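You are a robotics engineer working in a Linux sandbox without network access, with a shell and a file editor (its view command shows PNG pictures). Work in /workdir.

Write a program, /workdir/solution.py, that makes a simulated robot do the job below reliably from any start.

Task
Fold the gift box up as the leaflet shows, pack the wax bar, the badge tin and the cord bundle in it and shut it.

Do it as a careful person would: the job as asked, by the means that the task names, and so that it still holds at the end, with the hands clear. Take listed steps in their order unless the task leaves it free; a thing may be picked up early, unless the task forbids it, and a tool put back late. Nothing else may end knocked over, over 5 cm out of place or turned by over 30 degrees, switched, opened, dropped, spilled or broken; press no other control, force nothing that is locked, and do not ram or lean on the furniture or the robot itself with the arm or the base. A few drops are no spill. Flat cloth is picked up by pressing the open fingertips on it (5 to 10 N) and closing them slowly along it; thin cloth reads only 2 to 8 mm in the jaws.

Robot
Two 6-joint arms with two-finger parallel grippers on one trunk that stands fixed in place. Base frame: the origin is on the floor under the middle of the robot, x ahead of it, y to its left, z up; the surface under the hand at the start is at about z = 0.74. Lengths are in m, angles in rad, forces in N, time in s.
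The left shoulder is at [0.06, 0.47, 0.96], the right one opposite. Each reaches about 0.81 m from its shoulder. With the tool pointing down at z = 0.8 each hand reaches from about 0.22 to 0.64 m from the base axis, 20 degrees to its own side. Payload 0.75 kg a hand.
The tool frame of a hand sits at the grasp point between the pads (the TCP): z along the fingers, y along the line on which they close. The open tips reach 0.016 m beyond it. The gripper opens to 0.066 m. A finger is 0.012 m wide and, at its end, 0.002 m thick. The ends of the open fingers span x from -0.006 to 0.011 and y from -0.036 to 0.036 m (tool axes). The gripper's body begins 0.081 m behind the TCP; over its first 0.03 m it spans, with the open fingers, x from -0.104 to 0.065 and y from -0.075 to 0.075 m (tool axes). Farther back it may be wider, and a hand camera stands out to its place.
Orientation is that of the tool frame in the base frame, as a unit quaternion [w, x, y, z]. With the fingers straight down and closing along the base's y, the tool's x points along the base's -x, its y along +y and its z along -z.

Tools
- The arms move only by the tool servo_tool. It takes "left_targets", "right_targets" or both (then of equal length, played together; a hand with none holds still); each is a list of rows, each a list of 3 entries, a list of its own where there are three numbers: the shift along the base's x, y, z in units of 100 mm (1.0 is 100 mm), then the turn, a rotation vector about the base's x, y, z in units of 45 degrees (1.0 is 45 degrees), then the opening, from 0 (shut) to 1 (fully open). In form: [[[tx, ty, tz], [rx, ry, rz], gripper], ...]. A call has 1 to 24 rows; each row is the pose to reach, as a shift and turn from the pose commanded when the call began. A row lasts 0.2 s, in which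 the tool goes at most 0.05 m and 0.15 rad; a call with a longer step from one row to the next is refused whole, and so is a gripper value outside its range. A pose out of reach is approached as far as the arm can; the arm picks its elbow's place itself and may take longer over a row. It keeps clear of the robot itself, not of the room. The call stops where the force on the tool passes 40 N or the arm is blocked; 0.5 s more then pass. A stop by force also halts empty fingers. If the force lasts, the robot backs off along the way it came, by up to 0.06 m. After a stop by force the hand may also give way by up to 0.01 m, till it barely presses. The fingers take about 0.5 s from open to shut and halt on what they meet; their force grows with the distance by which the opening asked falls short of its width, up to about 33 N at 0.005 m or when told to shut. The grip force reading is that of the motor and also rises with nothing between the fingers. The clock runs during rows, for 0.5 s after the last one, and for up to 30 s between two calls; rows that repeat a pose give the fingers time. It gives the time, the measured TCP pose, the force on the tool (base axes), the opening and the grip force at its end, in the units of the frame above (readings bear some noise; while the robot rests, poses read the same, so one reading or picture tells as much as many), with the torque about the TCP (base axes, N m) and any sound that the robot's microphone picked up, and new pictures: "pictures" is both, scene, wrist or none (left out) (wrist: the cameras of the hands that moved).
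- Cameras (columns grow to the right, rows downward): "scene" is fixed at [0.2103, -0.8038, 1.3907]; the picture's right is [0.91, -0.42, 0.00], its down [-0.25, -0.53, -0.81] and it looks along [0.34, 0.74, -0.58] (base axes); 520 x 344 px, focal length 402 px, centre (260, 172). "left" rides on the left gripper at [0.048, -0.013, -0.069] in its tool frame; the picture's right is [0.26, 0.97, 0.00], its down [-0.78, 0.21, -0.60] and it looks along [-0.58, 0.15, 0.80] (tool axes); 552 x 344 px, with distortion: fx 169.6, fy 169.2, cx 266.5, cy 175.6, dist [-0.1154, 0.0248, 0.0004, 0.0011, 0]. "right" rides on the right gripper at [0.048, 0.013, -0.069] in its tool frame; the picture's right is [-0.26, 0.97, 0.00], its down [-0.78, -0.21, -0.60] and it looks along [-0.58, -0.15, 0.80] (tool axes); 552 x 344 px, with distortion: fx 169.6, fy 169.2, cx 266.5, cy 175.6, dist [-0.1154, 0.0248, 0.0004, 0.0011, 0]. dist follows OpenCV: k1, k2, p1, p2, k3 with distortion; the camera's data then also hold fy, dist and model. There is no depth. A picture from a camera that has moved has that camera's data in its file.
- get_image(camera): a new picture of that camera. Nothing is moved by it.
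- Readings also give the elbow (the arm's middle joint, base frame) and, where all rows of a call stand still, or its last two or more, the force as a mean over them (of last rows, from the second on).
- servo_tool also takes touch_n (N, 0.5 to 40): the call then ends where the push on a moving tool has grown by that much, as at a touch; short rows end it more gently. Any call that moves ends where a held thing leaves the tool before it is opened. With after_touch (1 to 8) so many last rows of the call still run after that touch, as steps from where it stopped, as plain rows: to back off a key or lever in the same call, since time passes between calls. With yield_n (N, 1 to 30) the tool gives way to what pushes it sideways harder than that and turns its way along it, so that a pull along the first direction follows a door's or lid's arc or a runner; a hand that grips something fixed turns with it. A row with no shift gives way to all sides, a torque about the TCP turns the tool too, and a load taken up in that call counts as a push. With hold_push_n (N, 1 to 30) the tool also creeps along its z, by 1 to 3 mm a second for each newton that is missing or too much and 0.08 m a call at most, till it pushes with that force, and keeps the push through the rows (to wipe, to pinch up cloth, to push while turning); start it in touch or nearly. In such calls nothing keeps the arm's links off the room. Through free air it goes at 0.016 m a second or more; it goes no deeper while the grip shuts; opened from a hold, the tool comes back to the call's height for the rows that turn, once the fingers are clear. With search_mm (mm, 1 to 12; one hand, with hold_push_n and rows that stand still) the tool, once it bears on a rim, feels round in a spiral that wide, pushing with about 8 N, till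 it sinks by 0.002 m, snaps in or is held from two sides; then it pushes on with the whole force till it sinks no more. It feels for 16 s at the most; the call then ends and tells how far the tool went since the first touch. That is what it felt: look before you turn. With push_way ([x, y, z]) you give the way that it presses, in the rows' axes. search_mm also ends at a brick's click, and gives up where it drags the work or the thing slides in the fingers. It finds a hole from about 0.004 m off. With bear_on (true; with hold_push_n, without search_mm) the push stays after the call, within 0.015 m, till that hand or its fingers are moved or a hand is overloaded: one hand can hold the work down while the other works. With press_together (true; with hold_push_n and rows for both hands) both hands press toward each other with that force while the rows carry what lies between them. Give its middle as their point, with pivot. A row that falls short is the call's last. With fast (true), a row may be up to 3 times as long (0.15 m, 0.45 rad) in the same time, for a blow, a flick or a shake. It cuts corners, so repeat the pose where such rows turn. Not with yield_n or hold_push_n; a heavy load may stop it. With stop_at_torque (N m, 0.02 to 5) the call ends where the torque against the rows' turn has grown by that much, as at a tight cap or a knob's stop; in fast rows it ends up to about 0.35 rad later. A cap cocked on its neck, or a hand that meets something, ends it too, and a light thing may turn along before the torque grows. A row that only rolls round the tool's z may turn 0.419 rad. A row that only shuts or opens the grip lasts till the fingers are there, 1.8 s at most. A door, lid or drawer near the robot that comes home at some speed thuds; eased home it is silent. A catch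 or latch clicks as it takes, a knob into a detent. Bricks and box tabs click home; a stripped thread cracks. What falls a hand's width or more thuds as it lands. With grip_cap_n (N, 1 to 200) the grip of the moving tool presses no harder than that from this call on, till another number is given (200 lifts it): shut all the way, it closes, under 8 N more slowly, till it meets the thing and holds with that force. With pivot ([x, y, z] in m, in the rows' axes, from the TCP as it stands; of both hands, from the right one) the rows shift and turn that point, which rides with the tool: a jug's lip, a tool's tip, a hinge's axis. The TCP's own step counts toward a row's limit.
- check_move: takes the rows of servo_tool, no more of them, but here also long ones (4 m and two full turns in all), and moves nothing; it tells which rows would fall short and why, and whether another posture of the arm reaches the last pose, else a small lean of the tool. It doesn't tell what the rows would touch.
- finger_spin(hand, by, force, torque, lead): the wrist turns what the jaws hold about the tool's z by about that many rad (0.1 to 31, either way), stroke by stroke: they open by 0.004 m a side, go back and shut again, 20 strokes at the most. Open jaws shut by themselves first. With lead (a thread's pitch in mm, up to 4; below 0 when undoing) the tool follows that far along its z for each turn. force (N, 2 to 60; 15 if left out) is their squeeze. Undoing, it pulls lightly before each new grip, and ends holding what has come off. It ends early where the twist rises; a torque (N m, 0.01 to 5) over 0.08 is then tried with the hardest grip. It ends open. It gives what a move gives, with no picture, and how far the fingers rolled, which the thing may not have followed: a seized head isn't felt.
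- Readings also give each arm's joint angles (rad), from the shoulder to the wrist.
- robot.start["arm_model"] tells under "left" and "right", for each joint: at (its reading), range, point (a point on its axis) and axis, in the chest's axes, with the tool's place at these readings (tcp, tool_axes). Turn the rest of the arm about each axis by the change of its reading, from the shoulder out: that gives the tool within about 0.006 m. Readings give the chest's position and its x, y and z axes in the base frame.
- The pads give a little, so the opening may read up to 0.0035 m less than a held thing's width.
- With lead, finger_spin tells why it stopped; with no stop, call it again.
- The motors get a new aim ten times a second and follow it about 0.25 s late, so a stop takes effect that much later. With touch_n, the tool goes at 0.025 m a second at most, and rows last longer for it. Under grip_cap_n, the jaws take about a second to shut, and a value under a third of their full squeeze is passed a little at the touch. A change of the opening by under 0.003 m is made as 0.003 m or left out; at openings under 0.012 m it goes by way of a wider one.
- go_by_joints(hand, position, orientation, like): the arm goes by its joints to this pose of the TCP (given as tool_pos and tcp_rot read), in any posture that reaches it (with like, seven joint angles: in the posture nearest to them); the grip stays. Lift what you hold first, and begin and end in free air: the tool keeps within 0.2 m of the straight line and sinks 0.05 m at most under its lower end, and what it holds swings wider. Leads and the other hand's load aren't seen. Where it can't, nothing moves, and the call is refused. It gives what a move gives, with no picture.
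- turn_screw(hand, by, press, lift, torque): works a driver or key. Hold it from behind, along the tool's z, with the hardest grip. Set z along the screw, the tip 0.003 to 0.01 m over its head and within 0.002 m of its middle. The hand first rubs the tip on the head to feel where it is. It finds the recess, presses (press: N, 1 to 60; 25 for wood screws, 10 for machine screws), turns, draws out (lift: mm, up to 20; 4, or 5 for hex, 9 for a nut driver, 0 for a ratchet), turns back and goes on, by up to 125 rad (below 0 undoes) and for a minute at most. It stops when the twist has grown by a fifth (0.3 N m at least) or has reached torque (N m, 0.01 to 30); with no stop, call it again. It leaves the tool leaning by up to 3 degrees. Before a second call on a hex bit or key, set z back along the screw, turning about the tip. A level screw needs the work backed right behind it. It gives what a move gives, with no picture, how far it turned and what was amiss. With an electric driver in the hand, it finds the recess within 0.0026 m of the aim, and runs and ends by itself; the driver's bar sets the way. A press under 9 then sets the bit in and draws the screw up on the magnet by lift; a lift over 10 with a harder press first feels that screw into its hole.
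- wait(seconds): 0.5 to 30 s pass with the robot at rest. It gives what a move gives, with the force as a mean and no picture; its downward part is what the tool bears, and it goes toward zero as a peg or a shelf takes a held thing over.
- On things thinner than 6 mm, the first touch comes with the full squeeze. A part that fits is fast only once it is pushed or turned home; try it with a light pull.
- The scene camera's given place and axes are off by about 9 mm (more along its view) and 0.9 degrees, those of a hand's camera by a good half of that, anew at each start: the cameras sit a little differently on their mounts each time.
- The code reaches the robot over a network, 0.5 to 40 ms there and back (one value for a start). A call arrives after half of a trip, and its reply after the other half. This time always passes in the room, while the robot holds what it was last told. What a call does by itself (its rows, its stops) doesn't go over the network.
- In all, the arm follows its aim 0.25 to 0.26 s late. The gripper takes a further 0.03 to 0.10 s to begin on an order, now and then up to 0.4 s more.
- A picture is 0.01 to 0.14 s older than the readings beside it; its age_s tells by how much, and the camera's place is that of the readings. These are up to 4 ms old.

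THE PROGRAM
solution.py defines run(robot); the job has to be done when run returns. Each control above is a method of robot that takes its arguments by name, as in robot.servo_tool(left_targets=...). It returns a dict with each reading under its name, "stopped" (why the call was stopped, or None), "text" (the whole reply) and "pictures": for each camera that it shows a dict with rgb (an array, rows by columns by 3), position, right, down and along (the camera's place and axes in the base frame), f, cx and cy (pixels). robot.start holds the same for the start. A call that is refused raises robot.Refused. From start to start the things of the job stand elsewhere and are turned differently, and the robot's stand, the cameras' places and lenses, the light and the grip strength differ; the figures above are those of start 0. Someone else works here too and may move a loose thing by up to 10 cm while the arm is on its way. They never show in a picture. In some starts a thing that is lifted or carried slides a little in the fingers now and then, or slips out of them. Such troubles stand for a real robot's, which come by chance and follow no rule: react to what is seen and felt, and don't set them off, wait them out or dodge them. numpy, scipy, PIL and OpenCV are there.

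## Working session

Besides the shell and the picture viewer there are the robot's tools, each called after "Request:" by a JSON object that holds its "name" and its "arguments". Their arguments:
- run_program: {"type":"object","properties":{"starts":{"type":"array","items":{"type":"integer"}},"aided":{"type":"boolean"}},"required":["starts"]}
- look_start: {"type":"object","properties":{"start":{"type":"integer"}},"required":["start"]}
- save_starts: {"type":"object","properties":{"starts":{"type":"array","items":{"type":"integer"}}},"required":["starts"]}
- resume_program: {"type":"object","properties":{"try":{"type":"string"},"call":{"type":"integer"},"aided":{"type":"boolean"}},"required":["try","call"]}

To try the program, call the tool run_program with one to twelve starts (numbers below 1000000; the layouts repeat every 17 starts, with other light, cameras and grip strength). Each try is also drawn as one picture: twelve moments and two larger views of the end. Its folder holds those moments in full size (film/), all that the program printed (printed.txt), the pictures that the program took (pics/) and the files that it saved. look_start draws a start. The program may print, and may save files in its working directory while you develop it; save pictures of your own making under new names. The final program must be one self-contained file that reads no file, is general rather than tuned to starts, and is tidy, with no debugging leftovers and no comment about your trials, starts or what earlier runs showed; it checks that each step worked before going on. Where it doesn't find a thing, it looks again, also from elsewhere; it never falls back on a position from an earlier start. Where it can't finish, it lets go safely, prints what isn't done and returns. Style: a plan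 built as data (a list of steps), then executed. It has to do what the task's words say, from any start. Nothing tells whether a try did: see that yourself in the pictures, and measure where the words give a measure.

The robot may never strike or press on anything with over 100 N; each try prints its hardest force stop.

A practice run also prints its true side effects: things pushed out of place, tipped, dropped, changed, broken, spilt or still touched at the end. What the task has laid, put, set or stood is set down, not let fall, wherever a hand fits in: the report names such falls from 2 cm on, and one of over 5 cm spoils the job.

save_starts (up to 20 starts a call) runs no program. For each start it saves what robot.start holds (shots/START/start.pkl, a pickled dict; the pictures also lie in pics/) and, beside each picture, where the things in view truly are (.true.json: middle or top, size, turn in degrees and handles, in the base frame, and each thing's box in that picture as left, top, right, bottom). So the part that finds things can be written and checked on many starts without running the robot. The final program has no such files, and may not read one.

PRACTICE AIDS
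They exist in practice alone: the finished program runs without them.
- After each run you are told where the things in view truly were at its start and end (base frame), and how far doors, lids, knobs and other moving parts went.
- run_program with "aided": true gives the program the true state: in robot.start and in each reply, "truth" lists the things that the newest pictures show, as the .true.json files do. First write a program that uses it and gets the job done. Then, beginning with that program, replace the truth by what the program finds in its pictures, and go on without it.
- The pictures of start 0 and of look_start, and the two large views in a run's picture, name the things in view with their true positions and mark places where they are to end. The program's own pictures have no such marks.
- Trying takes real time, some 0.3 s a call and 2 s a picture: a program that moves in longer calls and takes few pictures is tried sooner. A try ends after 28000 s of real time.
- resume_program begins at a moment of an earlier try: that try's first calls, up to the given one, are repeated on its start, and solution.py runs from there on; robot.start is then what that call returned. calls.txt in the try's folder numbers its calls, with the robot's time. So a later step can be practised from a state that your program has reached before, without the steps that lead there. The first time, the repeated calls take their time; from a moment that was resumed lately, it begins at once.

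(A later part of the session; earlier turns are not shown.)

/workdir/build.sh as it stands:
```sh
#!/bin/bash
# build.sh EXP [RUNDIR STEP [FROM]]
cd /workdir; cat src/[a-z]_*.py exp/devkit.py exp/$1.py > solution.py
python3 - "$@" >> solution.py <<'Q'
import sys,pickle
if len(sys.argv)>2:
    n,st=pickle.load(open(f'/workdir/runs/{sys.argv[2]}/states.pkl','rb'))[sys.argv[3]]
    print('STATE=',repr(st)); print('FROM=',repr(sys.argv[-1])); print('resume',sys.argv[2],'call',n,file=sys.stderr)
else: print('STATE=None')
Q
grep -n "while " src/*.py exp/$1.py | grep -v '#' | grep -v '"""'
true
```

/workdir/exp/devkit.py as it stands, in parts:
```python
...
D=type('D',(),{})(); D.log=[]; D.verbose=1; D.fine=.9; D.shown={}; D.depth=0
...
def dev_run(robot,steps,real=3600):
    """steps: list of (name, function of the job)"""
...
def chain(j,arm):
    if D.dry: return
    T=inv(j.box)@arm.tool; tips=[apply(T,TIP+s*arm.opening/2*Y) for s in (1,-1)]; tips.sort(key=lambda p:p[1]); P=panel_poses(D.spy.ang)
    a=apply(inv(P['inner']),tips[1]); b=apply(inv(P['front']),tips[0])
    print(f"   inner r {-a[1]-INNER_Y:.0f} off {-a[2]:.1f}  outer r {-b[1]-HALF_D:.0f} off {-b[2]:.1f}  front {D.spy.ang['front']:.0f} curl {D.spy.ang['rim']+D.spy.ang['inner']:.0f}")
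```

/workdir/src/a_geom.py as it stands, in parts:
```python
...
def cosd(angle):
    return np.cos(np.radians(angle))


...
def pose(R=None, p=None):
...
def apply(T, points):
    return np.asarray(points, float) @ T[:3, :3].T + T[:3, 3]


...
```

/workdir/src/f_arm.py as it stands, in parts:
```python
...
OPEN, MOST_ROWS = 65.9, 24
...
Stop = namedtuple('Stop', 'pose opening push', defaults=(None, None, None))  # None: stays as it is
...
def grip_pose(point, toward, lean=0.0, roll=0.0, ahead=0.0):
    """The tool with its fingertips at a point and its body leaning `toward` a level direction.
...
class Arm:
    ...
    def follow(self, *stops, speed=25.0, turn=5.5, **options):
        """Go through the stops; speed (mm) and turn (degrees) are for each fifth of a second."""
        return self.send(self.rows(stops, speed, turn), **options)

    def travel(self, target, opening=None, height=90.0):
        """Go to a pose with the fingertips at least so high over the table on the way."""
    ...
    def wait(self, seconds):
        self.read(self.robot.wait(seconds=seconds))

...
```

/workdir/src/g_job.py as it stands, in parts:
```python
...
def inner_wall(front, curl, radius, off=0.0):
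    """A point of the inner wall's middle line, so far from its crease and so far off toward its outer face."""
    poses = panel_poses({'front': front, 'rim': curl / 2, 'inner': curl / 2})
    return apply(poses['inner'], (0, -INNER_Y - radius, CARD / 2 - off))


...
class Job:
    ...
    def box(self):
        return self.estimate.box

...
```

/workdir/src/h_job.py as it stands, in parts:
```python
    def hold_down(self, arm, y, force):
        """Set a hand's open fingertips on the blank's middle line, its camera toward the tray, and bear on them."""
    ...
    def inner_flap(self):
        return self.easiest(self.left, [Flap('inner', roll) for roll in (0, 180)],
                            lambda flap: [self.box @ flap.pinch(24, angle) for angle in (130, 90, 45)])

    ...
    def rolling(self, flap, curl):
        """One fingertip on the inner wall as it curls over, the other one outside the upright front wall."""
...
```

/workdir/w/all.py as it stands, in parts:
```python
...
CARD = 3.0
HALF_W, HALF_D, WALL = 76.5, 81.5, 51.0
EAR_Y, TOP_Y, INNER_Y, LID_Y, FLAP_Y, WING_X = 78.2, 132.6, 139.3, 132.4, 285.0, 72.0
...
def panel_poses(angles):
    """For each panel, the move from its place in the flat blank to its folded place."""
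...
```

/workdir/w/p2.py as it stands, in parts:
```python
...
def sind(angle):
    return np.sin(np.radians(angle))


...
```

Request:
{"name": "resume_program", "arguments": {"try": "053_start8", "call": 382, "aided": true}}

```text
start 8: the program ran to its end; ended at 881 s after 25 calls; force stops 0; side effects: gift box front is still touched; gift box inner is still touched; gift box lid is still touched; picture: runs/055_start8/film.png
truly, at the start (base frame, m): gift box middle [0.432, -0.255, 0.741], turned -142.0 degrees; wax bar middle [0.44, -0.023, 0.749], turned -118.0 degrees; gift box inside top [0.433, -0.256, 0.743], turned -142.0 degrees; badge tin middle [0.435, 0.163, 0.749], turned 42.0 degrees; cord bundle middle [0.596, -0.075, 0.749], turned 162.0 degrees; gift box inner wall middle [0.33, -0.126, 0.741], turned to 0.0 degrees (shut 90.0, open 0.0); gift box left front ear middle [0.445, -0.107, 0.741], turned to -0.0 degrees (shut 90.0, open 0.0); gift box wall top middle [0.348, -0.149, 0.741], turned to -0.0 degrees (shut 90.0, open 0.0); gift box right front ear middle [0.286, -0.234, 0.741], turned to -0.0 degrees (shut 90.0, open 0.0); gift box right side middle [0.352, -0.319, 0.741], turned to -0.0 degrees (shut 90.0, open 0.0); gift box front wall middle [0.366, -0.171, 0.741], turned to -0.0 degrees (shut 90.0, open 0.0); gift box right back ear middle [0.419, -0.402, 0.741], turned to 0.0 degrees (shut 90.0, open 0.0); gift box back wall middle [0.499, -0.339, 0.741], turned to -0.0 degrees (shut 90.0, open 0.0); gift box left side middle [0.512, -0.192, 0.741], turned to -0.0 degrees (shut 90.0, open 0.0); gift box left back ear middle [0.579, -0.275, 0.741], turned to 0.0 degrees (shut 90.0, open 0.0); gift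 box right lid wing middle [0.493, -0.479, 0.741], turned to 0.0 degrees (shut 90.0, open 0.0)
truly, at the end (base frame, m): gift box middle [0.341, -0.003, 0.742], turned 180.0 degrees; wax bar middle [0.539, 0.325, 0.749], turned -91.0 degrees; gift box inside top [0.341, -0.005, 0.743], turned 180.0 degrees; badge tin middle [0.438, 0.321, 0.749], turned -12.0 degrees; cord bundle middle [0.513, 0.225, 0.749], turned -91.0 degrees; gift box inner wall middle [0.341, 0.061, 0.768], turned to 58.3 degrees (shut 90.0, open 0.0); gift box wall top middle [0.341, 0.074, 0.792], turned to 97.6 degrees (shut 90.0, open 0.0); gift box front wall middle [0.341, 0.078, 0.767], turned to 90.4 degrees (shut 90.0, open 0.0); gift box lid middle [0.339, -0.213, 0.741], turned to 0.0 degrees (shut 90.0, open 0.0); gift box left front ear middle [0.388, 0.075, 0.767], turned to 90.0 degrees (shut 90.0, open 0.0); gift box right front ear middle [0.294, 0.075, 0.767], turned to 90.0 degrees (shut 90.0, open 0.0); gift box left lid wing middle [0.431, -0.216, 0.742], turned to 0.3 degrees (shut 90.0, open 0.0); gift box right lid wing middle [0.247, -0.215, 0.742], turned to 0.4 degrees (shut 90.0, open 0.0); gift box lid flap middle [0.338, -0.31, 0.741], turned to 0.0 degrees (shut 90.0, open 0.0); gift box left side middle [0.417, -0.004, 0.767], turned to 90.1 degrees (shut 90.0, open 0.0); gift box back wall middle [0.34, -0.111, 0.741], turned to -0.0 degrees (shut 90.0, open 0.0)
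truly, parts that move: gift box inner wall turns from 90 (shut) to 0 (open) degrees: 0 at the start, 0 to 58.3 on the way, 58.3 at the end; gift box left front ear turns from 90 (shut) to 0 (open) degrees: -0 at the start, -27.8 to 154.4 on the way, 90 at the end; gift box wall top turns from 90 (shut) to 0 (open) degrees: -0 at the start, -0.2 to 97.8 on the way, 97.6 at the end; gift box right front ear turns from 90 (shut) to 0 (open) degrees: -0 at the start, -41.1 to 155.3 on the way, 90 at the end; gift box right side turns from 90 (shut) to 0 (open) degrees: -0 at the start, -0 to 151.8 on the way, 89.9 at the end; gift box front wall turns from 90 (shut) to 0 (open) degrees: -0 at the start, -2.2 to 90.6 on the way, 90.4 at the end; gift box right back ear turns from 90 (shut) to 0 (open) degrees: 0 at the start, -41.5 to 143.2 on the way, 84 at the end; gift box back wall turns from 90 (shut) to 0 (open) degrees: -0 at the start, -1.7 to 3.4 on the way, -0 at the end
   inner r 35 off -1.0  outer r 21 off 1.3  front 90 curl 156
END call 407 real 42s inner=58 fe-=90 rim=98 fe+=90 s+=90 front=90 be+=84 back=-0 s-=90 be-=84 w+=0 lid=0 w-=0 flap=0
```

```bash
cd /workdir; sed 's/\.follow//; s/trial//' runs/055*/log.txt | sed -E 's/ [0-9]+s  l//; s/\| [-0-9,]+//' | paste - - | tr -s ' ' | cut -c1-220; echo; sed 's/\.follow//; s/trial//' runs/054*/log.txt | sed -E 's/ [0-9]+s  l//; s/\| [-0-9,]+//' | paste - - | tr -s ' ' | cut -c1-220
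```

```text
== latch at call 382	{'inner': 17.2, 'front ear-': 90.9, 'rim': 0.3, 'front ear+': 91.2, 'side+': 89.9, 'front': 51.3, 'side-': 88.7}
#383 850s .travel l [-0 -189 53] L45 e[-0.0 1.0 -0.8] F[-1 1 2] w65.8/0 	#384 [-0 -94 55] L45 e[-0.4 1.1 1.0] F[4 -6 2] w65.8/0 tilt1 z2 inner=28.2 rim=6.9 front=90.5 back=0.8
 inner r 21 off 1.6 outer r 30 off 33.9 front 90 curl 35	#385 [-0 -91 52] L45 e[-0.2 -1.0 -1.4] F[4 -7 4] w65.6/0 inner=33.6 rim=10.3 back=0.3
 inner r 20 off 1.1 outer r 27 off 31.3 front 91 curl 44	#386 [-0 -88 49] L45 e[-0.2 -3.2 -2.5] F[5 -8 4] w65.6/0 inner=39.1 fe-=91.5 rim=14.1
 inner r 19 off 0.6 outer r 24 off 28.6 front 91 curl 53	#387 [-1 -83 45] L45 e[-1.0 -2.5 -3.6] F[3 -8 6] w65.8/0 inner=41.4 fe-=92.8 rim=24.1 fe+=92.9
 inner r 21 off -0.4 outer r 20 off 23.5 front 91 curl 66	#388 [-1 -82 43] L39 e[-1.1 -3.5 -4.2] F[1 -4 0] w65.8/0 inner=43.1 rim=33.2
 inner r 22 off -0.7 outer r 20 off 24.4 front 91 curl 76	#389 [-2 -78 43] L34 e[-1.7 -2.7 -3.4] F[0 -4 0] w61.8/0 rim=40.9
 inner r 25 off -1.1 outer r 24 off 20.3 front 91 curl 84	#390 [-2 -73 44] L29 e[-1.6 -3.7 -1.5] F[4 -6 4] w52.8/0 inner=43.9 rim=47.5
 inner r 26 off -1.0 outer r 29 off 13.6 front 91 curl 91	#391 [-1 -66 42] L24 e[-1.2 -2.2 -1.2] F[3 -6 4] w42.9/0 fe-=92.2 rim=56.2
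 inner r 29 off -1.5 outer r 32 off 3.4 front 91 curl 100	#392 [-1 -64 39] L19 e[-0.7 -0.7 -0.4] F[3 -6 5] w43.0/1 rim=63.5
 inner r 33 off -1.5 outer r 30 off 1.8 front 91 curl 107	#395 [-2 -65 34] L14 e[-2.0 -1.4 0.2] F[3 -8 8] w38.4/3 inner=44.4 rim=73.6
 inner r 32 off -1.6 outer r 28 off 0.8 front 91 curl 118	#398 [-3 -67 29] L9 e[-2.9 -2.5 -0.0] F[4 -9 5] w34.2/3 rim=85.4
 inner r 33 off -1.7 outer r 25 off 0.7 front 90 curl 130	#401 [-3 -67 26] L3 e[-3.5 -2.2 1.0] F[2 -7 6] w32.2/3 fe-=90.6 rim=93.0 fe+=90.2 s-=89.7
 inner r 34 off -1.7 outer r 23 off 0.7 front 90 curl 137	#404 [-4 -70 23] L2 e[-3.7 -1.0 2.7] F[5 -10 8] w27.4/3 inner=50.2 rim=97.5
 inner r 35 off -1.0 outer r 22 off 0.4 front 90 curl 148	#407 [-4 -72 21] L7 e[-3.9 1.0 3.5] F[2 -5 3] w24.5/1 inner=58.3 fe-=90.0
 inner r 35 off -1.0 outer r 21 off 1.3 front 90 curl 156	END call 407 real 42s inner=58 fe-=90 rim=98 fe+=90 s+=90 front=90 be+=84 back=-0 s-=90 be-=84 w+=0 lid=0 w-=0 flap=0

== latch at call 418	{'inner': 23.3, 'rim': -1.1, 'side+': 88.7, 'front': 49.7, 'front ear+': 91.5, 'front ear-': 90.4, 'side-': 89.4}
#419 910s .travel l [0 -190 53] L45 e[0.0 -0.4 -0.7] F[-1 1 2] w66.0/0 	#420 [-2 -93 54] L45 e[-2.2 1.6 -0.2] F[4 -3 3] w65.8/0 tilt1 z0 inner=35.0 rim=4.0 front=90.5 back=0.7
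 inner r 21 off 1.7 outer r 29 off 33.3 front 90 curl 39	#421 [-2 -90 52] L45 e[-2.0 -0.7 -1.0] F[3 -6 3] w65.8/0 tilt1 z2 inner=39.7 rim=6.4
 inner r 21 off 1.4 outer r 27 off 30.9 front 90 curl 46	#422 [-2 -86 49] L45 e[-2.3 -1.4 -2.6] F[3 -8 4] w65.8/0 inner=46.9 rim=9.9 back=0.1
 inner r 21 off 0.3 outer r 24 off 26.9 front 90 curl 57	#423 [-2 -84 45] L45 e[-2.3 -3.1 -4.1] F[3 -6 5] w65.8/0 inner=54.1 rim=13.2
 inner r 21 off -0.7 outer r 20 off 24.1 front 91 curl 67	#424 [-3 -81 45] L40 e[-3.3 -2.7 -2.6] F[1 -4 0] w65.9/0 inner=60.6 rim=14.1
 inner r 25 off -1.1 outer r 22 off 23.4 front 91 curl 75	#425 [-4 -76 46] L34 e[-3.9 -1.6 -0.7] F[3 -5 4] w61.8/0 inner=68.0
 inner r 29 off -1.2 outer r 26 off 19.2 front 91 curl 82	#426 [-3 -71 42] L29 e[-3.3 -1.1 -3.9] F[2 -4 4] w52.4/1 inner=84.9 rim=12.6
 inner r 32 off -1.9 outer r 27 off 10.7 front 90 curl 98	#427 [-2 -65 40] L24 e[-2.2 -1.1 -3.3] F[4 -6 5] w43.4/1 inner=93.9 rim=11.6
 inner r 36 off -1.9 outer r 30 off 2.5 front 90 curl 106	#428 [-2 -65 37] L19 e[-2.4 -1.5 -1.9] F[3 -7 4] w42.0/1 inner=101.5 rim=10.9
 inner r 38 off -2.2 outer r 29 off 2.2 front 90 curl 112	#429 [-3 -66 33] L14 e[-3.2 -2.4 -0.8] F[6 -11 6] w38.5/3 inner=110.9 rim=10.5 fe-=91.1
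 inner r 39 off -2.3 outer r 27 off 1.8 front 90 curl 121	#432 [-4 -67 28] L8 e[-4.2 -2.6 -1.7] F[-5 3 0] w36.6/2 inner=122.8 rim=8.0 fe-=91.7
 inner r 43 off -2.4 outer r 23 off 1.9 front 90 curl 131	#435 [-5 -68 22] L3 e[-5.1 -2.5 -2.6] F[-5 2 -0] w32.2/2 inner=133.5 rim=7.5 fe+=90.1 fe-=90.0
 inner r 46 off -1.8 outer r 20 off 1.0 front 90 curl 141	#436 [-5 -69 20] L2 e[-5.1 -0.7 0.0] F[5 -12 7] w29.3/4 inner=137.8 rim=8.6
 inner r 47 off -1.7 outer r 20 off 1.0 front 90 curl 146	#437 [-5 -71 19] L6 e[-5.0 2.1 1.8] F[1 -7 5] w27.4/8 inner=137.0 rim=13.8
 inner r 47 off -2.0 outer r 19 off 1.6 front 90 curl 151	END call 437 real 37s inner=137 rim=14 s+=89 be+=82 front=90 back=-0 fe+=90 fe-=90 s-=89 w+=0 be-=83 lid=0 w-=0 flap=0
```

```bash
cd /workdir; cat > exp/g2.py <<'E'
def rolling2(self, flap, curl):
    radius = np.interp(curl, (30, 90, 110, 135, 158, 180), (11, 12, 16, 36, 42, 34))
    lean = np.interp(curl, (60, 100, 135, 158, 180), (45, 24, 6, -8, -2))
    tip = inner_wall(90, curl, radius, CARD / 2)
    span = (tip[1] + HALF_D + CARD / 2 + (WALL - tip[2]) * max(-sind(lean), 0)) / cosd(lean)
    opening = min(span + np.interp(curl, (60, 100, 120, 140), (55, 14, 0, -3)), OPEN) if curl > 60 else OPEN
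    push = [np.interp(curl, (30, 60, 90, 120, 150, 165, 180), part) for part in ((12, 10, 5, 5, 3, 0, 0), (-6, -13, -15, -11, -4, -2, 0))]
    return Stop(self.box @ grip_pose(tip, Y, -lean, flap.roll, opening / 2 + 1), opening, self.box[:3, 1:3] @ push)
Job.rolling=rolling2
def trial(j):
    D.fine=.4
    arm, flap = j.left, j.inner_flap()
    j.hold_down(j.right, 215, 20)
    print({k:round(v,1) for k,v in D.spy.ang.items() if 'side' in k or 'front' in k or k in('rim','inner')})
    outside, near = (pose(p=-gap * j.box[:3, 1]) @ j.rolling(flap, 30).pose for gap in (95, 40))
    arm.travel(outside, OPEN, 110)
    arm.follow(Stop(near), j.rolling(flap, 30), speed=6); chain(j,arm)
    for c in range(40,161,10):
        arm.follow(j.rolling(flap, c-5),j.rolling(flap, c), speed=2.5); chain(j,arm)
def run(robot): dev_run(robot,[('latch',trial)],3000)
E
./build.sh g2 053_start6 latch
cat > w/tc.sh <<'E'
sed 's/\.follow//; s/trial//' runs/$1*/log.txt | sed -E 's/ [0-9]+s  l//; s/\| [-0-9,]+//' | paste - - | tr -s ' ' | cut -c1-220
E
chmod +x w/tc.sh
```

```text
resume 053_start6 call 418
```

Request:
{"name": "resume_program", "arguments": {"try": "053_start6", "call": 418, "aided": true}}

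```text
start 6: the program ran to its end; ended at 934 s after 19 calls; force stops 0; side effects: gift box front is still touched; gift box inner is still touched; gift box lid is still touched; picture: runs/056_start6/film.png
truly, at the start (base frame, m): gift box middle [0.464, -0.199, 0.741], turned -162.0 degrees; wax bar middle [0.6, 0.045, 0.749], turned 42.0 degrees; gift box inside top [0.465, -0.2, 0.743], turned -162.0 degrees; badge tin middle [0.47, 0.078, 0.749], turned 171.0 degrees; cord bundle middle [0.649, -0.109, 0.749], turned -67.0 degrees; gift box inner wall middle [0.413, -0.042, 0.741], turned to 0.0 degrees (shut 90.0, open 0.0); gift box wall top middle [0.422, -0.069, 0.741], turned to -0.0 degrees (shut 90.0, open 0.0); gift box right side middle [0.367, -0.23, 0.741], turned to -0.0 degrees (shut 90.0, open 0.0); gift box right back ear middle [0.4, -0.332, 0.741], turned to 0.0 degrees (shut 90.0, open 0.0); gift box front wall middle [0.431, -0.097, 0.741], turned to -0.0 degrees (shut 90.0, open 0.0); gift box back wall middle [0.497, -0.301, 0.741], turned to -0.0 degrees (shut 90.0, open 0.0); gift box right front ear middle [0.334, -0.128, 0.741], turned to -0.0 degrees (shut 90.0, open 0.0); gift box left front ear middle [0.528, -0.065, 0.741], turned to -0.0 degrees (shut 90.0, open 0.0); gift box left side middle [0.562, -0.167, 0.741], turned to -0.0 degrees (shut 90.0, open 0.0); gift box right lid wing middle [0.443, -0.429, 0.741], turned to 0.0 degrees (shut 90.0, open 0.0); gift box left back ear middle [0.594, -0.269, 0.741], turned to 0.0 degrees (shut 90.0, open 0.0)
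truly, at the end (base frame, m): gift box middle [0.34, -0.025, 0.742], turned 180.0 degrees; wax bar middle [0.544, 0.317, 0.749], turned 90.0 degrees; gift box inside top [0.34, -0.027, 0.743], turned 180.0 degrees; badge tin middle [0.442, 0.322, 0.749], turned 138.0 degrees; cord bundle middle [0.517, 0.221, 0.749], turned -90.0 degrees; gift box inner wall middle [0.34, 0.044, 0.774], turned to 117.1 degrees (shut 90.0, open 0.0); gift box front wall middle [0.34, 0.057, 0.767], turned to 89.4 degrees (shut 90.0, open 0.0); gift box lid middle [0.339, -0.235, 0.741], turned to 0.0 degrees (shut 90.0, open 0.0); gift box wall top middle [0.34, 0.054, 0.795], turned to 44.1 degrees (shut 90.0, open 0.0); gift box left front ear middle [0.388, 0.053, 0.767], turned to 89.8 degrees (shut 90.0, open 0.0); gift box right front ear middle [0.292, 0.053, 0.768], turned to 89.6 degrees (shut 90.0, open 0.0); gift box right lid wing middle [0.247, -0.237, 0.742], turned to 0.1 degrees (shut 90.0, open 0.0); gift box left lid wing middle [0.43, -0.238, 0.742], turned to 0.3 degrees (shut 90.0, open 0.0); gift box lid flap middle [0.338, -0.332, 0.741], turned to 0.1 degrees (shut 90.0, open 0.0); gift box left side middle [0.417, -0.026, 0.767], turned to 89.1 degrees (shut 90.0, open 0.0); gift box back wall middle [0.339, -0.133, 0.741], turned to -0.0 degrees (shut 90.0, open 0.0)
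truly, parts that move: gift box inner wall turns from 90 (shut) to 0 (open) degrees: 0 at the start, 0 to 117.1 on the way, 117.1 at the end; gift box wall top turns from 90 (shut) to 0 (open) degrees: -0 at the start, -1.1 to 45.9 on the way, 44.1 at the end; gift box right side turns from 90 (shut) to 0 (open) degrees: -0 at the start, -0 to -0 on the way, -0 at the end; gift box right back ear turns from 90 (shut) to 0 (open) degrees: 0 at the start, 0 to 82.1 on the way, 82.1 at the end; gift box front wall turns from 90 (shut) to 0 (open) degrees: -0 at the start, -0 to 90.6 on the way, 89.4 at the end; gift box back wall turns from 90 (shut) to 0 (open) degrees: -0 at the start, -0.1 to 0.9 on the way, -0 at the end; gift box right front ear turns from 90 (shut) to 0 (open) degrees: -0 at the start, -0 to 92.8 on the way, 89.6 at the end; gift box left front ear turns from 90 (shut) to 0 (open) degrees: -0 at the start, -0 to 92.6 on the way, 89.8 at the end
   inner r 46 off -0.3  outer r 16 off 1.1  front 89 curl 161
END call 437 real 34s inner=117 rim=44 s+=89 be+=82 front=89 back=-0 fe+=90 fe-=90 s-=89 w+=0 be-=83 lid=0 w-=0 flap=0
```

```bash
cd /workdir; w/tc.sh 056
```

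```text
== latch at call 418	{'inner': 23.3, 'rim': -1.1, 'side+': 88.7, 'front': 49.7, 'front ear+': 91.5, 'front ear-': 90.4, 'side-': 89.4}
#419 910s .travel l [1 -193 44] L45 e[1.1 1.3 -1.5] F[2 -1 3] w66.0/0 	#420 [-1 -97 47] L46 e[-1.1 2.4 1.9] F[3 -6 3] w65.8/0 tilt1 z2 inner=37.1 rim=6.0 front=90.5 back=0.9
 inner r 13 off 2.0 outer r 22 off 37.4 front 90 curl 43	#421 [-1 -97 45] L45 e[-0.9 0.6 0.3] F[2 -7 4] w65.6/0 inner=40.9 rim=8.2 back=0.3
 inner r 11 off 1.1 outer r 19 off 36.9 front 91 curl 49	#422 [-1 -95 41] L45 e[-0.7 0.2 -1.7] F[3 -8 6] w66.0/0 inner=48.6 rim=11.7
 inner r 10 off -0.4 outer r 16 off 35.1 front 91 curl 60	#423 [-1 -93 39] L45 e[-1.2 -0.5 -2.1] F[4 -8 8] w66.0/0 inner=55.2 rim=14.7 fe-=91.2
 inner r 10 off -1.0 outer r 14 off 33.9 front 91 curl 70	#424 [-1 -94 40] L40 e[-1.3 -1.2 -2.0] F[1 -6 4] w66.0/0 inner=59.9 rim=17.3
 inner r 10 off -1.5 outer r 17 off 36.8 front 91 curl 77	#425 [-1 -90 43] L35 e[-0.9 -0.7 -2.0] F[1 -5 5] w55.8/0 inner=63.1 rim=23.6
 inner r 11 off -1.9 outer r 25 off 30.4 front 91 curl 87	#426 [-1 -86 46] L29 e[-1.2 -0.7 -1.5] F[3 -7 8] w45.1/0 inner=65.8 rim=29.5
 inner r 11 off -1.9 outer r 33 off 23.0 front 91 curl 95	#427 [-1 -79 44] L24 e[-1.0 1.3 -4.1] F[2 -3 6] w36.1/0 inner=67.7 rim=42.7
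 inner r 16 off -2.2 outer r 35 off 12.5 front 90 curl 110	#428 [-1 -75 45] L19 e[-0.7 0.9 -2.0] F[3 -5 6] w31.0/0 inner=68.5 rim=43.2
 inner r 18 off -2.2 outer r 38 off 7.1 front 90 curl 112	#431 [1 -70 36] L14 e[0.6 -0.8 -5.2] F[-5 5 1] w30.2/1 inner=86.4 front=87.1 fe+=92.8 fe-=92.1
 inner r 30 off -1.2 outer r 31 off 0.4 front 87 curl 130	#432 [-0 -67 30] L9 e[-0.3 -0.5 -3.4] F[4 -10 7] w31.0/2 inner=90.4 rim=45.3 front=90.6
 inner r 35 off -1.1 outer r 26 off -0.1 front 91 curl 136	#433 [-2 -67 24] L3 e[-2.0 -0.8 -2.2] F[5 -11 8] w31.2/3 inner=97.5
 inner r 41 off -1.0 outer r 22 off -0.4 front 90 curl 142	#434 [-2 -68 22] L3 e[-1.9 0.6 0.9] F[5 -11 6] w29.2/3 inner=103.3
 inner r 42 off -0.6 outer r 21 off -0.1 front 91 curl 148	#437 [-1 -73 16] L7 e[-1.4 0.3 -1.3] F[-5 3 1] w23.5/2 inner=117.1 rim=44.1 front=89.4 fe+=89.6 fe-=89.8
 inner r 46 off -0.3 outer r 16 off 1.1 front 89 curl 161	END call 437 real 34s inner=117 rim=44 s+=89 be+=82 front=89 back=-0 fe+=90 fe-=90 s-=89 w+=0 be-=83 lid=0 w-=0 flap=0
```

```bash
cd /workdir; cat w/lg.sh; for s in 6 1 7; do echo "--- $s"; w/lg.sh 53 $s latch | head -42 | cut -c1-170; done
```

```text
#!/bin/bash
# lg.sh RUN START [from-step] [grep -v pattern]
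f=$(ls -d /workdir/runs/$(printf %03d $1)_start$2*)/log.txt
sed -n "/== ${3:-}/,\$p" $f | grep -Ev "${4:-^$}" | sed 's/\.follow//' | cut -c1-170
--- 6
== latch at call 418
#419 914s roll_over.travel l [-0 -190 53] L45 e[-0.3 -0.2 -0.7] F[-1 0 2] w66.0/0 | 339,-23,180 be+=82.1 front=49.7 s-=89.4 be-=83.3
#420 918s roll_over l [-1 -93 55] L45 e[-1.2 1.6 1.1] F[3 -5 3] w65.9/0 | 339,-23,180 tilt1 z2 inner=34.8 rim=3.9 front=90.5 back=1.1
#424 929s roll_over l [-4 -70 19] L6 e[-4.1 0.7 0.3] F[-4 3 1] w28.2/1 | 340,-25,180 inner=137.0 rim=13.4 back=-0.0 fe+=89.9 fe-=90.0
#425 931s roll_over l [-3 -75 20] L1 e[-3.0 3.4 1.0] F[-5 10 -2] w17.5/14 | 339,-24,-180 inner=132.0 rim=30.4
#426 932s roll_over l [-3 -75 20] L1 e[-2.9 3.0 0.8] F[-5 7 -1] w16.1/12 | 339,-24,-180 inner=130.1 rim=34.8 s-=89.9
#427 935s roll_over l [0 -69 16] L6 e[0.3 2.0 -2.7] F[1 -5 1] w32.3/10 | 339,-24,-180 inner=129.1 rim=16.6 front=88.7 fe+=89.5 s-=89.5
#428 937s roll_over l [0 -75 17] L2 e[0.2 2.7 -2.1] F[-6 9 -4] w15.8/14 | 339,-24,-180 rim=38.3 front=90.5 fe+=90.0
#429 938s roll_over l [0 -77 17] L2 e[0.3 1.1 -2.2] F[-3 6 -3] w12.1/20 | 339,-24,-180 inner=126.6 rim=46.1 s-=89.9
#430 940s roll_over l [-1 -71 17] L6 e[-1.2 0.1 -2.0] F[4 -7 4] w28.2/1 | 339,-25,180 inner=121.2 rim=33.2 front=89.0 fe+=89.5 fe-=89.6 s-=89.5
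#431 942s roll_over l [-1 -77 18] L2 e[-0.8 1.6 -0.4] F[-6 10 -3] w12.4/14 | 339,-25,180 inner=125.8 rim=46.5 front=90.6 fe+=90.0 fe-=90.0
#432 944s roll_over l [-1 -79 17] L2 e[-0.9 -0.4 -1.4] F[-5 9 -3] w8.3/20 | 339,-25,180 inner=122.4 rim=56.7
#433 946s roll_over l [-0 -79 16] L2 e[-0.5 -0.9 -2.4] F[-2 3 10] w8.3/20 | 339,-25,-180 inner=120.7 rim=58.7
#434 946s roll_over.bear l [-1 -79 16] L1 e[-0.6 -0.9 -2.5] F[-5 7 17] w8.3/20 | 339,-25,-180 inner=120.3 s-=89.9
#435 947s roll_over.bear l [-1 -79 16] L1 e[-0.6 -1.0 -2.6] F[-4 5 19] w8.3/20 | 339,-25,-180 inner=119.8 rim=59.6
#436 948s roll_over.bear l [-0 -79 16] L1 e[-0.5 -1.2 -3.2] F[-6 9 25] w8.4/20 | 339,-25,-180 
#437 949s roll_over l [-0 -79 15] L1 e[-0.4 -1.2 -3.5] F[-6 8 26] w8.3/20 | 339,-25,-180 inner=119.0 rim=60.5
#438 952s wait l [-0 -79 15] L1 e[-0.4 -1.1 -3.6] F[-6 9 25] w8.3/20 | 339,-25,-180 inner=118.4 rim=61.1
#439 953s roll_over l [-0 -79 15] L1 e[-0.4 -1.1 -3.6] F[-5 9 25] w8.3/20 | 339,-25,-180 
#440 955s wait l [-0 -79 15] L1 e[-0.4 -1.2 -3.7] F[-6 8 24] w8.3/20 | 339,-25,-180 inner=117.8 rim=61.8
#441 956s roll_over l [2 -79 8] L2 e[1.7 -1.2 -10.3] F[-6 12 15] w8.9/11 | 339,-25,-180 
#442 959s wait l [2 -80 7] L2 e[2.5 -1.4 -11.5] F[-6 11 14] w8.6/11 | 339,-24,-180 rim=62.2
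#443 960s roll_over l [3 -80 7] L2 e[2.6 -1.4 -11.7] F[-6 11 14] w8.6/11 | 339,-24,-180 
#444 962s wait l [3 -80 7] L2 e[2.8 -1.4 -11.9] F[-5 10 14] w8.6/11 | 339,-24,-180 inner=117.3
#445 964s roll_over l [5 -80 4] L2 e[4.5 -1.8 -15.0] F[-7 13 10] w8.9/8 | 338,-24,-180 
#446 966s wait l [5 -80 4] L2 e[5.1 -2.0 -15.3] F[-6 12 11] w8.9/8 | 338,-24,-180 
#447 969s roll_over l [6 -81 13] L2 e[6.1 -2.7 -5.3] F[-0 2 -3] w66.0/0 | 337,-23,-179 inner=95.4 rim=39.1 front=83.7 fe+=89.1 fe-=89.6 s-=89.5
#448 972s roll_over l [0 -77 127] L2 e[0.5 0.8 -1.5] F[1 0 -5] w66.0/0 | 337,-23,-179 inner=78.7 rim=34.8 front=52.2 fe+=88.5
#449 refind ok moved[-4.1  2.4  0.6] err[ 1.2  2.6 -0.6] front=54(52) rim=44(35) inner=59(79) be-=83(83)
#451 984s roll_over.travel l [2 -191 53] L45 e[2.4 -1.0 -0.8] F[-0 2 2] w66.0/0 | 337,-23,-179 
#452 988s roll_over l [3 -89 53] L45 e[3.2 5.5 -0.6] F[3 -5 2] w66.0/0 | 337,-23,-179 
#454 997s roll_over l [0 -65 24] L5 e[0.3 5.8 5.7] F[5 -7 8] w42.4/17 | 338,-24,-180 inner=118.5 s+=92.1 front=84.6 fe+=98.6 fe-=98.5 s-=92.0
#455 999s roll_over l [0 -68 25] L1 e[0.3 10.7 6.0] F[-7 13 1] w42.2/17 | 338,-24,-180 tilt1 z0 inner=117.4 front=80.2 back=-2.4 fe+=89.4 fe-=89.4 lid=1.9
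#456 1000s roll_over l [0 -68 25] L1 e[0.3 10.6 6.0] F[-5 13 -0] w42.2/18 | 338,-24,-180 tilt1 z0 
#457 1002s roll_over l [1 -67 21] L6 e[0.5 3.6 2.4] F[4 -8 5] w40.9/19 | 338,-24,-180 inner=121.5 s+=91.1 front=83.5 back=-0.0 s-=91.1 lid=0.0
#458 1004s roll_over l [4 -67 21] L1 e[3.7 11.0 2.2] F[-5 15 -0] w39.6/17 | 335,-23,-179 tilt1 z2 back=-3.7 lid=3.1
#459 1006s roll_over l [4 -67 21] L1 e[4.1 11.0 2.3] F[-5 15 -0] w39.6/17 | 335,-23,-179 tilt1 z2 
#460 1008s roll_over l [4 -68 17] L6 e[4.0 2.8 -1.5] F[6 -8 2] w38.4/18 | 335,-23,-179 inner=125.7 front=85.5 back=-0.0 lid=0.0
#461 1010s roll_over l [7 -68 18] L1 e[7.0 10.4 -0.3] F[-5 15 -1] w36.7/20 | 333,-22,-179 tilt1 z4 inner=124.1 back=-5.7 lid=5.2
#462 1012s roll_over l [7 -68 19] L1 e[7.0 10.4 -0.2] F[-4 15 -1] w36.7/19 | 333,-22,-179 tilt0 z4 
#463 1013s roll_over l [6 -69 16] L6 e[6.0 2.2 -2.6] F[6 -8 2] w34.3/14 | 333,-22,-179 tilt1 z2 inner=129.0 front=87.4 back=0.1 lid=1.2
#466 1017s roll_over l [6 -73 3] L7 e[6.2 -2.3 -15.4] F[-4 10 1] w26.9/3 | 333,-22,-179 inner=125.9 front=89.2 lid=0.0
--- 1
--- 7
== latch at call 369
#370 863s roll_over.travel l [0 -192 53] L45 e[0.2 -2.0 -1.2] F[-1 1 2] w66.0/0 | 339,3,180 be+=84.6 front=50.1 s-=89.7
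#371 867s roll_over l [2 -93 54] L45 e[2.2 1.6 -0.1] F[5 -7 3] w65.8/0 | 339,3,180 tilt1 z2 back=1.1 front=90.5 rim=6.8 inner=33.5
#375 878s roll_over l [-2 -72 22] L6 e[-2.2 -0.8 3.1] F[1 -4 9] w28.3/5 | 339,3,180 back=-0.0 fe+=92.3 rim=68.8 inner=82.9 fe-=92.0
#376 880s roll_over l [-3 -80 17] L2 e[-2.9 -2.1 -2.1] F[-5 6 -1] w8.6/12 | 339,2,180 fe+=89.8 rim=66.4 inner=113.5 fe-=89.8
#377 886s roll_over l [-3 -80 17] L2 e[-2.8 -2.1 -1.8] F[-5 5 -1] w8.6/11 | 339,2,180 rim=66.0
#378 888s roll_over l [-3 -81 17] L2 e[-3.1 -2.4 -1.9] F[-4 5 14] w8.6/12 | 339,2,180 
#379 888s roll_over.bear l [-3 -81 17] L2 e[-3.1 -2.5 -2.0] F[-5 4 16] w8.6/11 | 339,2,180 rim=66.6
#380 890s roll_over.bear l [-3 -81 16] L2 e[-2.9 -2.5 -3.1] F[-4 2 22] w8.2/31 | 339,2,180 rim=67.1 inner=112.8
#381 891s roll_over l [-3 -81 16] L2 e[-2.9 -2.5 -3.1] F[-2 2 23] w8.2/31 | 339,2,180 
#382 894s wait l [-3 -81 16] L2 e[-2.9 -2.5 -3.1] F[-2 2 23] w8.2/31 | 339,2,180 
#383 895s roll_over l [-3 -81 16] L2 e[-2.9 -2.5 -3.2] F[-3 3 22] w8.4/19 | 339,2,180 
#384 897s wait l [-3 -81 16] L2 e[-2.9 -2.5 -3.2] F[-3 3 20] w8.4/20 | 339,2,180 rim=67.5
#385 898s roll_over l [-3 -81 15] L2 e[-2.9 -2.5 -3.3] F[-3 3 20] w8.4/16 | 339,2,180 front=90.1 rim=68.3 inner=111.7
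#386 901s wait l [-3 -81 15] L2 e[-2.8 -2.6 -3.4] F[-3 3 21] w8.6/16 | 339,2,180 rim=69.4 inner=110.6
#387 902s roll_over l [-3 -81 15] L1 e[-2.5 -2.8 -3.9] F[-5 6 20] w8.6/13 | 339,2,180 rim=70.3 inner=109.8
#388 904s wait l [-2 -81 14] L1 e[-2.4 -2.8 -4.4] F[-4 6 19] w8.6/12 | 339,2,180 rim=72.2 inner=108.0
#389 906s roll_over l [0 -81 8] L2 e[0.4 -3.2 -10.3] F[-5 8 13] w9.1/9 | 339,3,180 rim=72.9 inner=107.3
#390 908s wait l [1 -82 7] L2 e[1.1 -3.3 -11.4] F[-5 7 12] w9.1/8 | 339,3,180 rim=73.7 inner=106.5
#391 911s roll_over l [2 -80 15] L2 e[2.0 -2.0 -3.8] F[-3 5 -3] w66.0/0 | 338,3,180 front=83.2 fe+=89.1 rim=51.1 inner=82.6 fe-=89.3
#392 914s roll_over l [1 -80 124] L2 e[1.2 -1.7 -4.7] F[-0 -0 -4] w66.0/0 | 338,3,180 front=52.2 rim=41.7 inner=67.0
#393 refind ok moved[-2.7  1.5  0.2] err[ 1.6 -4.  -0.5] front=52(52) rim=55(42) inner=54(67) s+=87(89)
#395 926s roll_over.travel l [1 -189 53] L45 e[0.9 0.8 -0.7] F[-1 0 2] w66.0/0 | 338,3,180 
#396 930s roll_over l [4 -91 54] L45 e[3.7 3.8 -0.2] F[4 -3 2] w66.0/0 | 338,3,180 
#398 939s roll_over l [-0 -64 26] L5 e[-0.1 6.8 7.2] F[4 -6 9] w42.7/29 | 341,0,180 s+=92.1 front=84.7 fe+=99.4 s-=90.7 inner=120.3 fe-=92.0
#399 941s roll_over l [-0 -67 27] L1 e[-0.3 11.2 7.9] F[-5 11 2] w42.7/29 | 341,0,180 tilt1 z0 s+=91.4 back=-2.3 front=79.8 fe+=89.3 inner=118.8 fe-=89.1 lid=1.8
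#400 942s roll_over l [-0 -67 27] L1 e[-0.3 11.2 8.0] F[-5 11 1] w42.5/29 | 341,0,180 tilt1 z0 
#401 944s roll_over l [-0 -67 25] L5 e[-0.3 3.9 6.6] F[5 -8 9] w42.5/28 | 341,0,180 back=-0.0 front=81.8 fe+=89.9 inner=120.3 fe-=91.5 lid=0.0
#402 946s roll_over l [1 -68 26] L1 e[0.5 10.6 7.5] F[-6 11 0] w42.5/29 | 340,1,180 tilt1 z0 s+=90.7 back=-2.7 front=80.1 fe+=89.2 inner=119.1 fe-=89.2 lid=2.1
#403 948s roll_over l [1 -68 26] L1 e[0.6 10.5 7.6] F[-4 11 -0] w42.2/29 | 340,1,180 tilt1 z0 
#404 950s roll_over l [1 -68 24] L6 e[1.1 3.1 5.7] F[6 -9 10] w42.2/28 | 340,1,180 back=-0.0 front=82.3 fe+=90.4 inner=120.6 fe-=90.2 lid=0.0
#405 952s roll_over l [1 -68 25] L1 e[1.2 10.6 6.4] F[-6 13 0] w41.8/27 | 339,1,180 tilt1 z0 back=-2.8 front=81.1 fe+=89.2 fe-=89.2 lid=2.1
#406 953s roll_over l [1 -68 25] L1 e[1.3 10.5 6.4] F[-6 11 0] w41.8/26 | 339,1,180 tilt1 z0 
#407 955s roll_over l [1 -68 23] L6 e[1.4 2.9 4.9] F[5 -8 7] w41.5/26 | 339,1,180 back=-0.0 front=82.9 inner=121.8 lid=0.0
#410 960s roll_over l [5 -72 3] L7 e[4.6 -1.1 -15.1] F[-6 11 2] w26.9/3 | 338,2,-180 s+=89.8 front=88.8 inner=120.3
#411 961s roll_over.bear l [5 -72 4] L6 e[4.6 -1.2 -15.1] F[-8 13 6] w26.6/3 | 338,2,-180 
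#412 961s roll_over.bear l [5 -72 3] L6 e[4.6 -1.4 -15.2] F[-7 11 11] w26.4/3 | 338,2,-180 
#413 962s roll_over.bear l [5 -72 3] L6 e[4.6 -1.5 -15.2] F[-6 8 16] w26.4/3 | 338,2,-180 
#414 963s roll_over.bear l [4 -72 3] L6 e[4.5 -1.4 -15.2] F[-4 8 22] w26.4/3 | 338,2,-180 
#415 964s roll_over l [4 -72 3] L6 e[4.5 -1.4 -15.2] F[-3 7 22] w26.4/3 | 338,2,-180 
#416 967s wait l [4 -72 3] L6 e[4.4 -1.4 -15.2] F[-4 7 22] w26.4/3 | 338,2,-180 
#417 968s roll_over l [4 -72 3] L6 e[4.4 -1.4 -15.2] F[-4 7 21] w26.4/3 | 338,2,-180 sed: read error on /workdir/runs/053_start1: Is a directory
```

```bash
cd /workdir; cat > exp/g3.py <<'E'
# rim, inner, radius, lean, slack, push y, push z
ROLL = np.array([(5, 28, 6, 45, 55, 12, -5), (30, 30, 6, 45, 45, 11, -11), (60, 30, 6, 38, 20, 6, -15), (80, 30, 6, 30, 4, 4, -16),
                 (100, 30, 7, 22, 0, 3, -17), (95, 37, 20, 14, 0, 4, -11), (92, 46, 35, 5, -2, 4, -6), (92, 66, 40, -8, -3, 1.5, -3),
                 (90, 90, 32, -2, -3, 0, 0)])
def rolling3(self, flap, stage):
    rim, inner, radius, lean, slack, *push = (np.interp(stage, range(len(ROLL)), column) for column in ROLL.T)
    tip = apply(panel_poses({'front': 90, 'rim': rim, 'inner': inner})['inner'], (0, -INNER_Y - radius, 0))
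    span = (tip[1] + HALF_D + CARD / 2 + (WALL - tip[2]) * max(-sind(lean), 0)) / cosd(lean)
    opening = min(span + slack, OPEN)
    return Stop(self.box @ grip_pose(tip, Y, -lean, flap.roll, opening / 2 + 1), opening, self.box[:3, 1:3] @ push)
Job.rolling=rolling3
def trial(j):
    D.fine=.4
    arm, flap = j.left, j.inner_flap()
    j.hold_down(j.right, 215, 20)
    print({k:round(v,1) for k,v in D.spy.ang.items() if 'side' in k or 'front' in k or k in('rim','inner')})
    outside, near = (pose(p=-gap * j.box[:3, 1]) @ j.rolling(flap, 0).pose for gap in (95, 40))
    arm.travel(outside, OPEN, 110)
    arm.follow(Stop(near), j.rolling(flap, 0), speed=6); chain(j,arm)
    for c in np.arange(.5,8.1,.5):
        arm.follow(j.rolling(flap, c-.25),j.rolling(flap, c), speed=2.5); chain(j,arm)
        if c==4: arm.wait(6); chain(j,arm)
def run(robot): dev_run(robot,[('latch',trial)],3000)
E
./build.sh g3 053_start6 latch
```

```text
resume 053_start6 call 418
```

Request:
{"name": "resume_program", "arguments": {"try": "053_start6", "call": 418, "aided": true}}

```text
start 6: the program ran to its end; ended at 945 s after 23 calls; force stops 0; side effects: gift box front is still touched; gift box inner is still touched; gift box lid is still touched; picture: runs/057_start6/film.png
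truly, at the start (base frame, m): gift box middle [0.464, -0.199, 0.741], turned -162.0 degrees; wax bar middle [0.6, 0.045, 0.749], turned 42.0 degrees; gift box inside top [0.465, -0.2, 0.743], turned -162.0 degrees; badge tin middle [0.47, 0.078, 0.749], turned 171.0 degrees; cord bundle middle [0.649, -0.109, 0.749], turned -67.0 degrees; gift box inner wall middle [0.413, -0.042, 0.741], turned to 0.0 degrees (shut 90.0, open 0.0); gift box wall top middle [0.422, -0.069, 0.741], turned to -0.0 degrees (shut 90.0, open 0.0); gift box right side middle [0.367, -0.23, 0.741], turned to -0.0 degrees (shut 90.0, open 0.0); gift box right back ear middle [0.4, -0.332, 0.741], turned to 0.0 degrees (shut 90.0, open 0.0); gift box front wall middle [0.431, -0.097, 0.741], turned to -0.0 degrees (shut 90.0, open 0.0); gift box back wall middle [0.497, -0.301, 0.741], turned to -0.0 degrees (shut 90.0, open 0.0); gift box right front ear middle [0.334, -0.128, 0.741], turned to -0.0 degrees (shut 90.0, open 0.0); gift box left front ear middle [0.528, -0.065, 0.741], turned to -0.0 degrees (shut 90.0, open 0.0); gift box left side middle [0.562, -0.167, 0.741], turned to -0.0 degrees (shut 90.0, open 0.0); gift box right lid wing middle [0.443, -0.429, 0.741], turned to 0.0 degrees (shut 90.0, open 0.0); gift box left back ear middle [0.594, -0.269, 0.741], turned to 0.0 degrees (shut 90.0, open 0.0)
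truly, at the end (base frame, m): gift box middle [0.336, -0.023, 0.743], turned -180.0 degrees; wax bar middle [0.544, 0.317, 0.749], turned 90.0 degrees; gift box inside top [0.336, -0.025, 0.745], turned -180.0 degrees; badge tin middle [0.442, 0.322, 0.749], turned 138.0 degrees; cord bundle middle [0.517, 0.221, 0.749], turned -90.0 degrees; gift box inner wall middle [0.336, 0.05, 0.773], turned to 105.6 degrees (shut 90.0, open 0.0); gift box front wall middle [0.336, 0.058, 0.771], turned to 89.6 degrees (shut 90.0, open 0.0); gift box lid middle [0.337, -0.232, 0.741], turned to 0.0 degrees (shut 90.0, open 0.0); gift box wall top middle [0.336, 0.055, 0.797], turned to 69.8 degrees (shut 90.0, open 0.0); gift box left front ear middle [0.383, 0.055, 0.771], turned to 89.6 degrees (shut 90.0, open 0.0); gift box right front ear middle [0.288, 0.055, 0.771], turned to 89.6 degrees (shut 90.0, open 0.0); gift box left lid wing middle [0.429, -0.235, 0.742], turned to 0.2 degrees (shut 90.0, open 0.0); gift box right lid wing middle [0.246, -0.236, 0.742], turned to 0.1 degrees (shut 90.0, open 0.0); gift box lid flap middle [0.338, -0.329, 0.741], turned to 0.1 degrees (shut 90.0, open 0.0); gift box left side middle [0.413, -0.023, 0.769], turned to 89.5 degrees (shut 90.0, open 0.0); gift box back wall middle [0.337, -0.13, 0.741], turned to 1.2 degrees (shut 90.0, open 0.0)
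truly, parts that move: gift box inner wall turns from 90 (shut) to 0 (open) degrees: 0 at the start, 0 to 105.6 on the way, 105.6 at the end; gift box wall top turns from 90 (shut) to 0 (open) degrees: -0 at the start, -1.1 to 95.1 on the way, 69.8 at the end; gift box right side turns from 90 (shut) to 0 (open) degrees: -0 at the start, -0 to -0 on the way, -0 at the end; gift box right back ear turns from 90 (shut) to 0 (open) degrees: 0 at the start, 0 to 82.1 on the way, 82.1 at the end; gift box front wall turns from 90 (shut) to 0 (open) degrees: -0 at the start, -0 to 91.2 on the way, 89.6 at the end; gift box back wall turns from 90 (shut) to 0 (open) degrees: -0 at the start, -1.3 to 1.2 on the way, 1.2 at the end; gift box right front ear turns from 90 (shut) to 0 (open) degrees: -0 at the start, -0 to 108 on the way, 89.6 at the end; gift box left front ear turns from 90 (shut) to 0 (open) degrees: -0 at the start, -0 to 108 on the way, 89.6 at the end
   inner r 33 off -2.4  outer r 21 off 1.9  front 90 curl 175
END call 441 real 50s inner=106 rim=70 s+=89 be+=82 front=90 back=1 fe+=90 fe-=90 s-=90 w+=0 be-=83 lid=0 w-=0 flap=0
```

```bash
cd /workdir; w/tc.sh 057
```

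```text
== latch at call 418	{'inner': 23.3, 'rim': -1.1, 'side+': 88.7, 'front': 49.7, 'front ear+': 91.5, 'front ear-': 90.4, 'side-': 89.4}
#419 910s .travel l [1 -196 44] L45 e[1.3 0.3 1.1] F[4 -2 3] w66.0/0 	#420 [-1 -100 42] L46 e[-1.1 1.5 -1.0] F[4 -9 4] w59.2/0 inner=38.9 rim=9.2 front=90.7 fe+=93.3 fe-=93.3
 inner r 3 off 0.8 outer r 19 off 37.5 front 91 curl 48	#421 [-1 -98 40] L45 e[-1.2 0.5 -2.1] F[5 -12 8] w59.5/0 inner=45.9 rim=14.1 fe+=105.5 fe-=105.4 s-=89.0
 inner r 3 off -0.4 outer r 17 off 35.8 front 91 curl 60	#422 [-1 -95 39] L45 e[-1.1 -0.5 -2.9] F[5 -12 8] w59.9/0 inner=47.5 rim=24.6 front=91.2 fe+=108.0 fe-=108.0
 inner r 3 off -1.4 outer r 15 off 34.0 front 91 curl 72	#423 [-2 -91 43] L42 e[-1.8 -1.3 -0.5] F[3 -7 4] w48.2/0 rim=28.2
 inner r 4 off -1.5 outer r 25 off 27.0 front 91 curl 76	#424 [-2 -87 46] L38 e[-1.7 -2.0 1.0] F[1 -7 6] w37.6/1 inner=48.5 rim=34.9 fe+=106.6 fe-=106.5
 inner r 4 off -1.9 outer r 33 off 19.4 front 91 curl 83	#425 [-2 -83 48] L34 e[-2.1 -1.4 1.6] F[1 -5 7] w29.4/1 inner=49.2 rim=43.5 fe+=104.5 fe-=104.5
 inner r 5 off -2.0 outer r 38 off 13.0 front 91 curl 93	#426 [-2 -78 46] L30 e[-1.8 0.7 -1.8] F[2 -5 12] w21.4/3 rim=64.8 front=90.8 fe+=100.0 fe-=100.3
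 inner r 7 off -2.8 outer r 39 off 4.6 front 91 curl 114	#427 [-1 -79 39] L26 e[-0.6 -1.1 -7.3] F[-0 -1 9] w19.1/2 inner=53.0 rim=87.2 front=87.6 fe+=89.4 fe-=89.4
 inner r 12 off -3.1 outer r 34 off 2.8 front 88 curl 140	#430 [4 -79 36] L21 e[3.9 -2.6 -9.2] F[-6 9 -0] w16.8/4 inner=60.1 rim=93.5 front=88.6 back=-1.3 s-=89.5 lid=1.0
 inner r 14 off -3.9 outer r 31 off 3.4 front 89 curl 154	#431 932s wait l [6 -80 36] L21 e[6.0 -3.3 -9.1] F[-4 7 -2] w16.8/4 
 inner r 14 off -4.4 outer r 31 off 4.1 front 89 curl 154	#432 [5 -77 29] L17 e[5.1 -3.0 -11.5] F[5 -7 7] w20.6/3 inner=57.1 rim=94.9 back=-0.0 lid=0.0
 inner r 22 off -3.9 outer r 25 off 3.6 front 89 curl 152	#433 [5 -74 27] L13 e[4.7 -2.3 -9.3] F[6 -7 5] w24.7/2 inner=52.4 rim=93.0 front=90.4 fe+=91.8 fe-=89.9
 inner r 25 off -3.9 outer r 23 off 3.4 front 90 curl 145	#434 [3 -72 24] L9 e[2.7 -2.6 -7.1] F[5 -10 6] w29.2/3 inner=51.0 rim=91.4
 inner r 31 off -3.5 outer r 20 off 3.3 front 90 curl 142	#435 [0 -71 20] L4 e[0.4 -4.3 -5.8] F[7 -13 8] w29.9/5 inner=52.9 rim=92.5
 inner r 36 off -3.6 outer r 17 off 2.9 front 90 curl 145	#438 [-1 -71 18] L2 e[-1.0 -2.1 -3.6] F[-1 -1 -1] w29.2/4 inner=56.0 rim=93.5 fe+=90.6 fe-=90.6
 inner r 39 off -2.8 outer r 17 off 2.3 front 90 curl 150	#439 [-1 -74 16] L8 e[-1.3 -0.9 -1.4] F[2 -6 5] w25.4/4 inner=62.7 rim=95.1 fe+=91.3 s-=89.9
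 inner r 40 off -2.9 outer r 17 off 3.3 front 90 curl 158	#440 [-1 -76 17] L5 e[-1.1 -0.4 -0.8] F[-4 6 -2] w20.2/14 inner=76.5 rim=87.2 front=88.7 fe+=89.5 fe-=89.5 s-=89.5
 inner r 38 off -3.0 outer r 17 off 2.8 front 89 curl 164	#441 [-1 -79 22] L2 e[-0.9 -1.1 1.1] F[-1 2 -2] w11.4/12 tilt1 z2 inner=105.6 rim=69.8 front=89.6 back=1.2
 inner r 33 off -2.4 outer r 21 off 1.9 front 90 curl 175	END call 441 real 50s inner=106 rim=70 s+=89 be+=82 front=90 back=1 fe+=90 fe-=90 s-=90 w+=0 be-=83 lid=0 w-=0 flap=0
```

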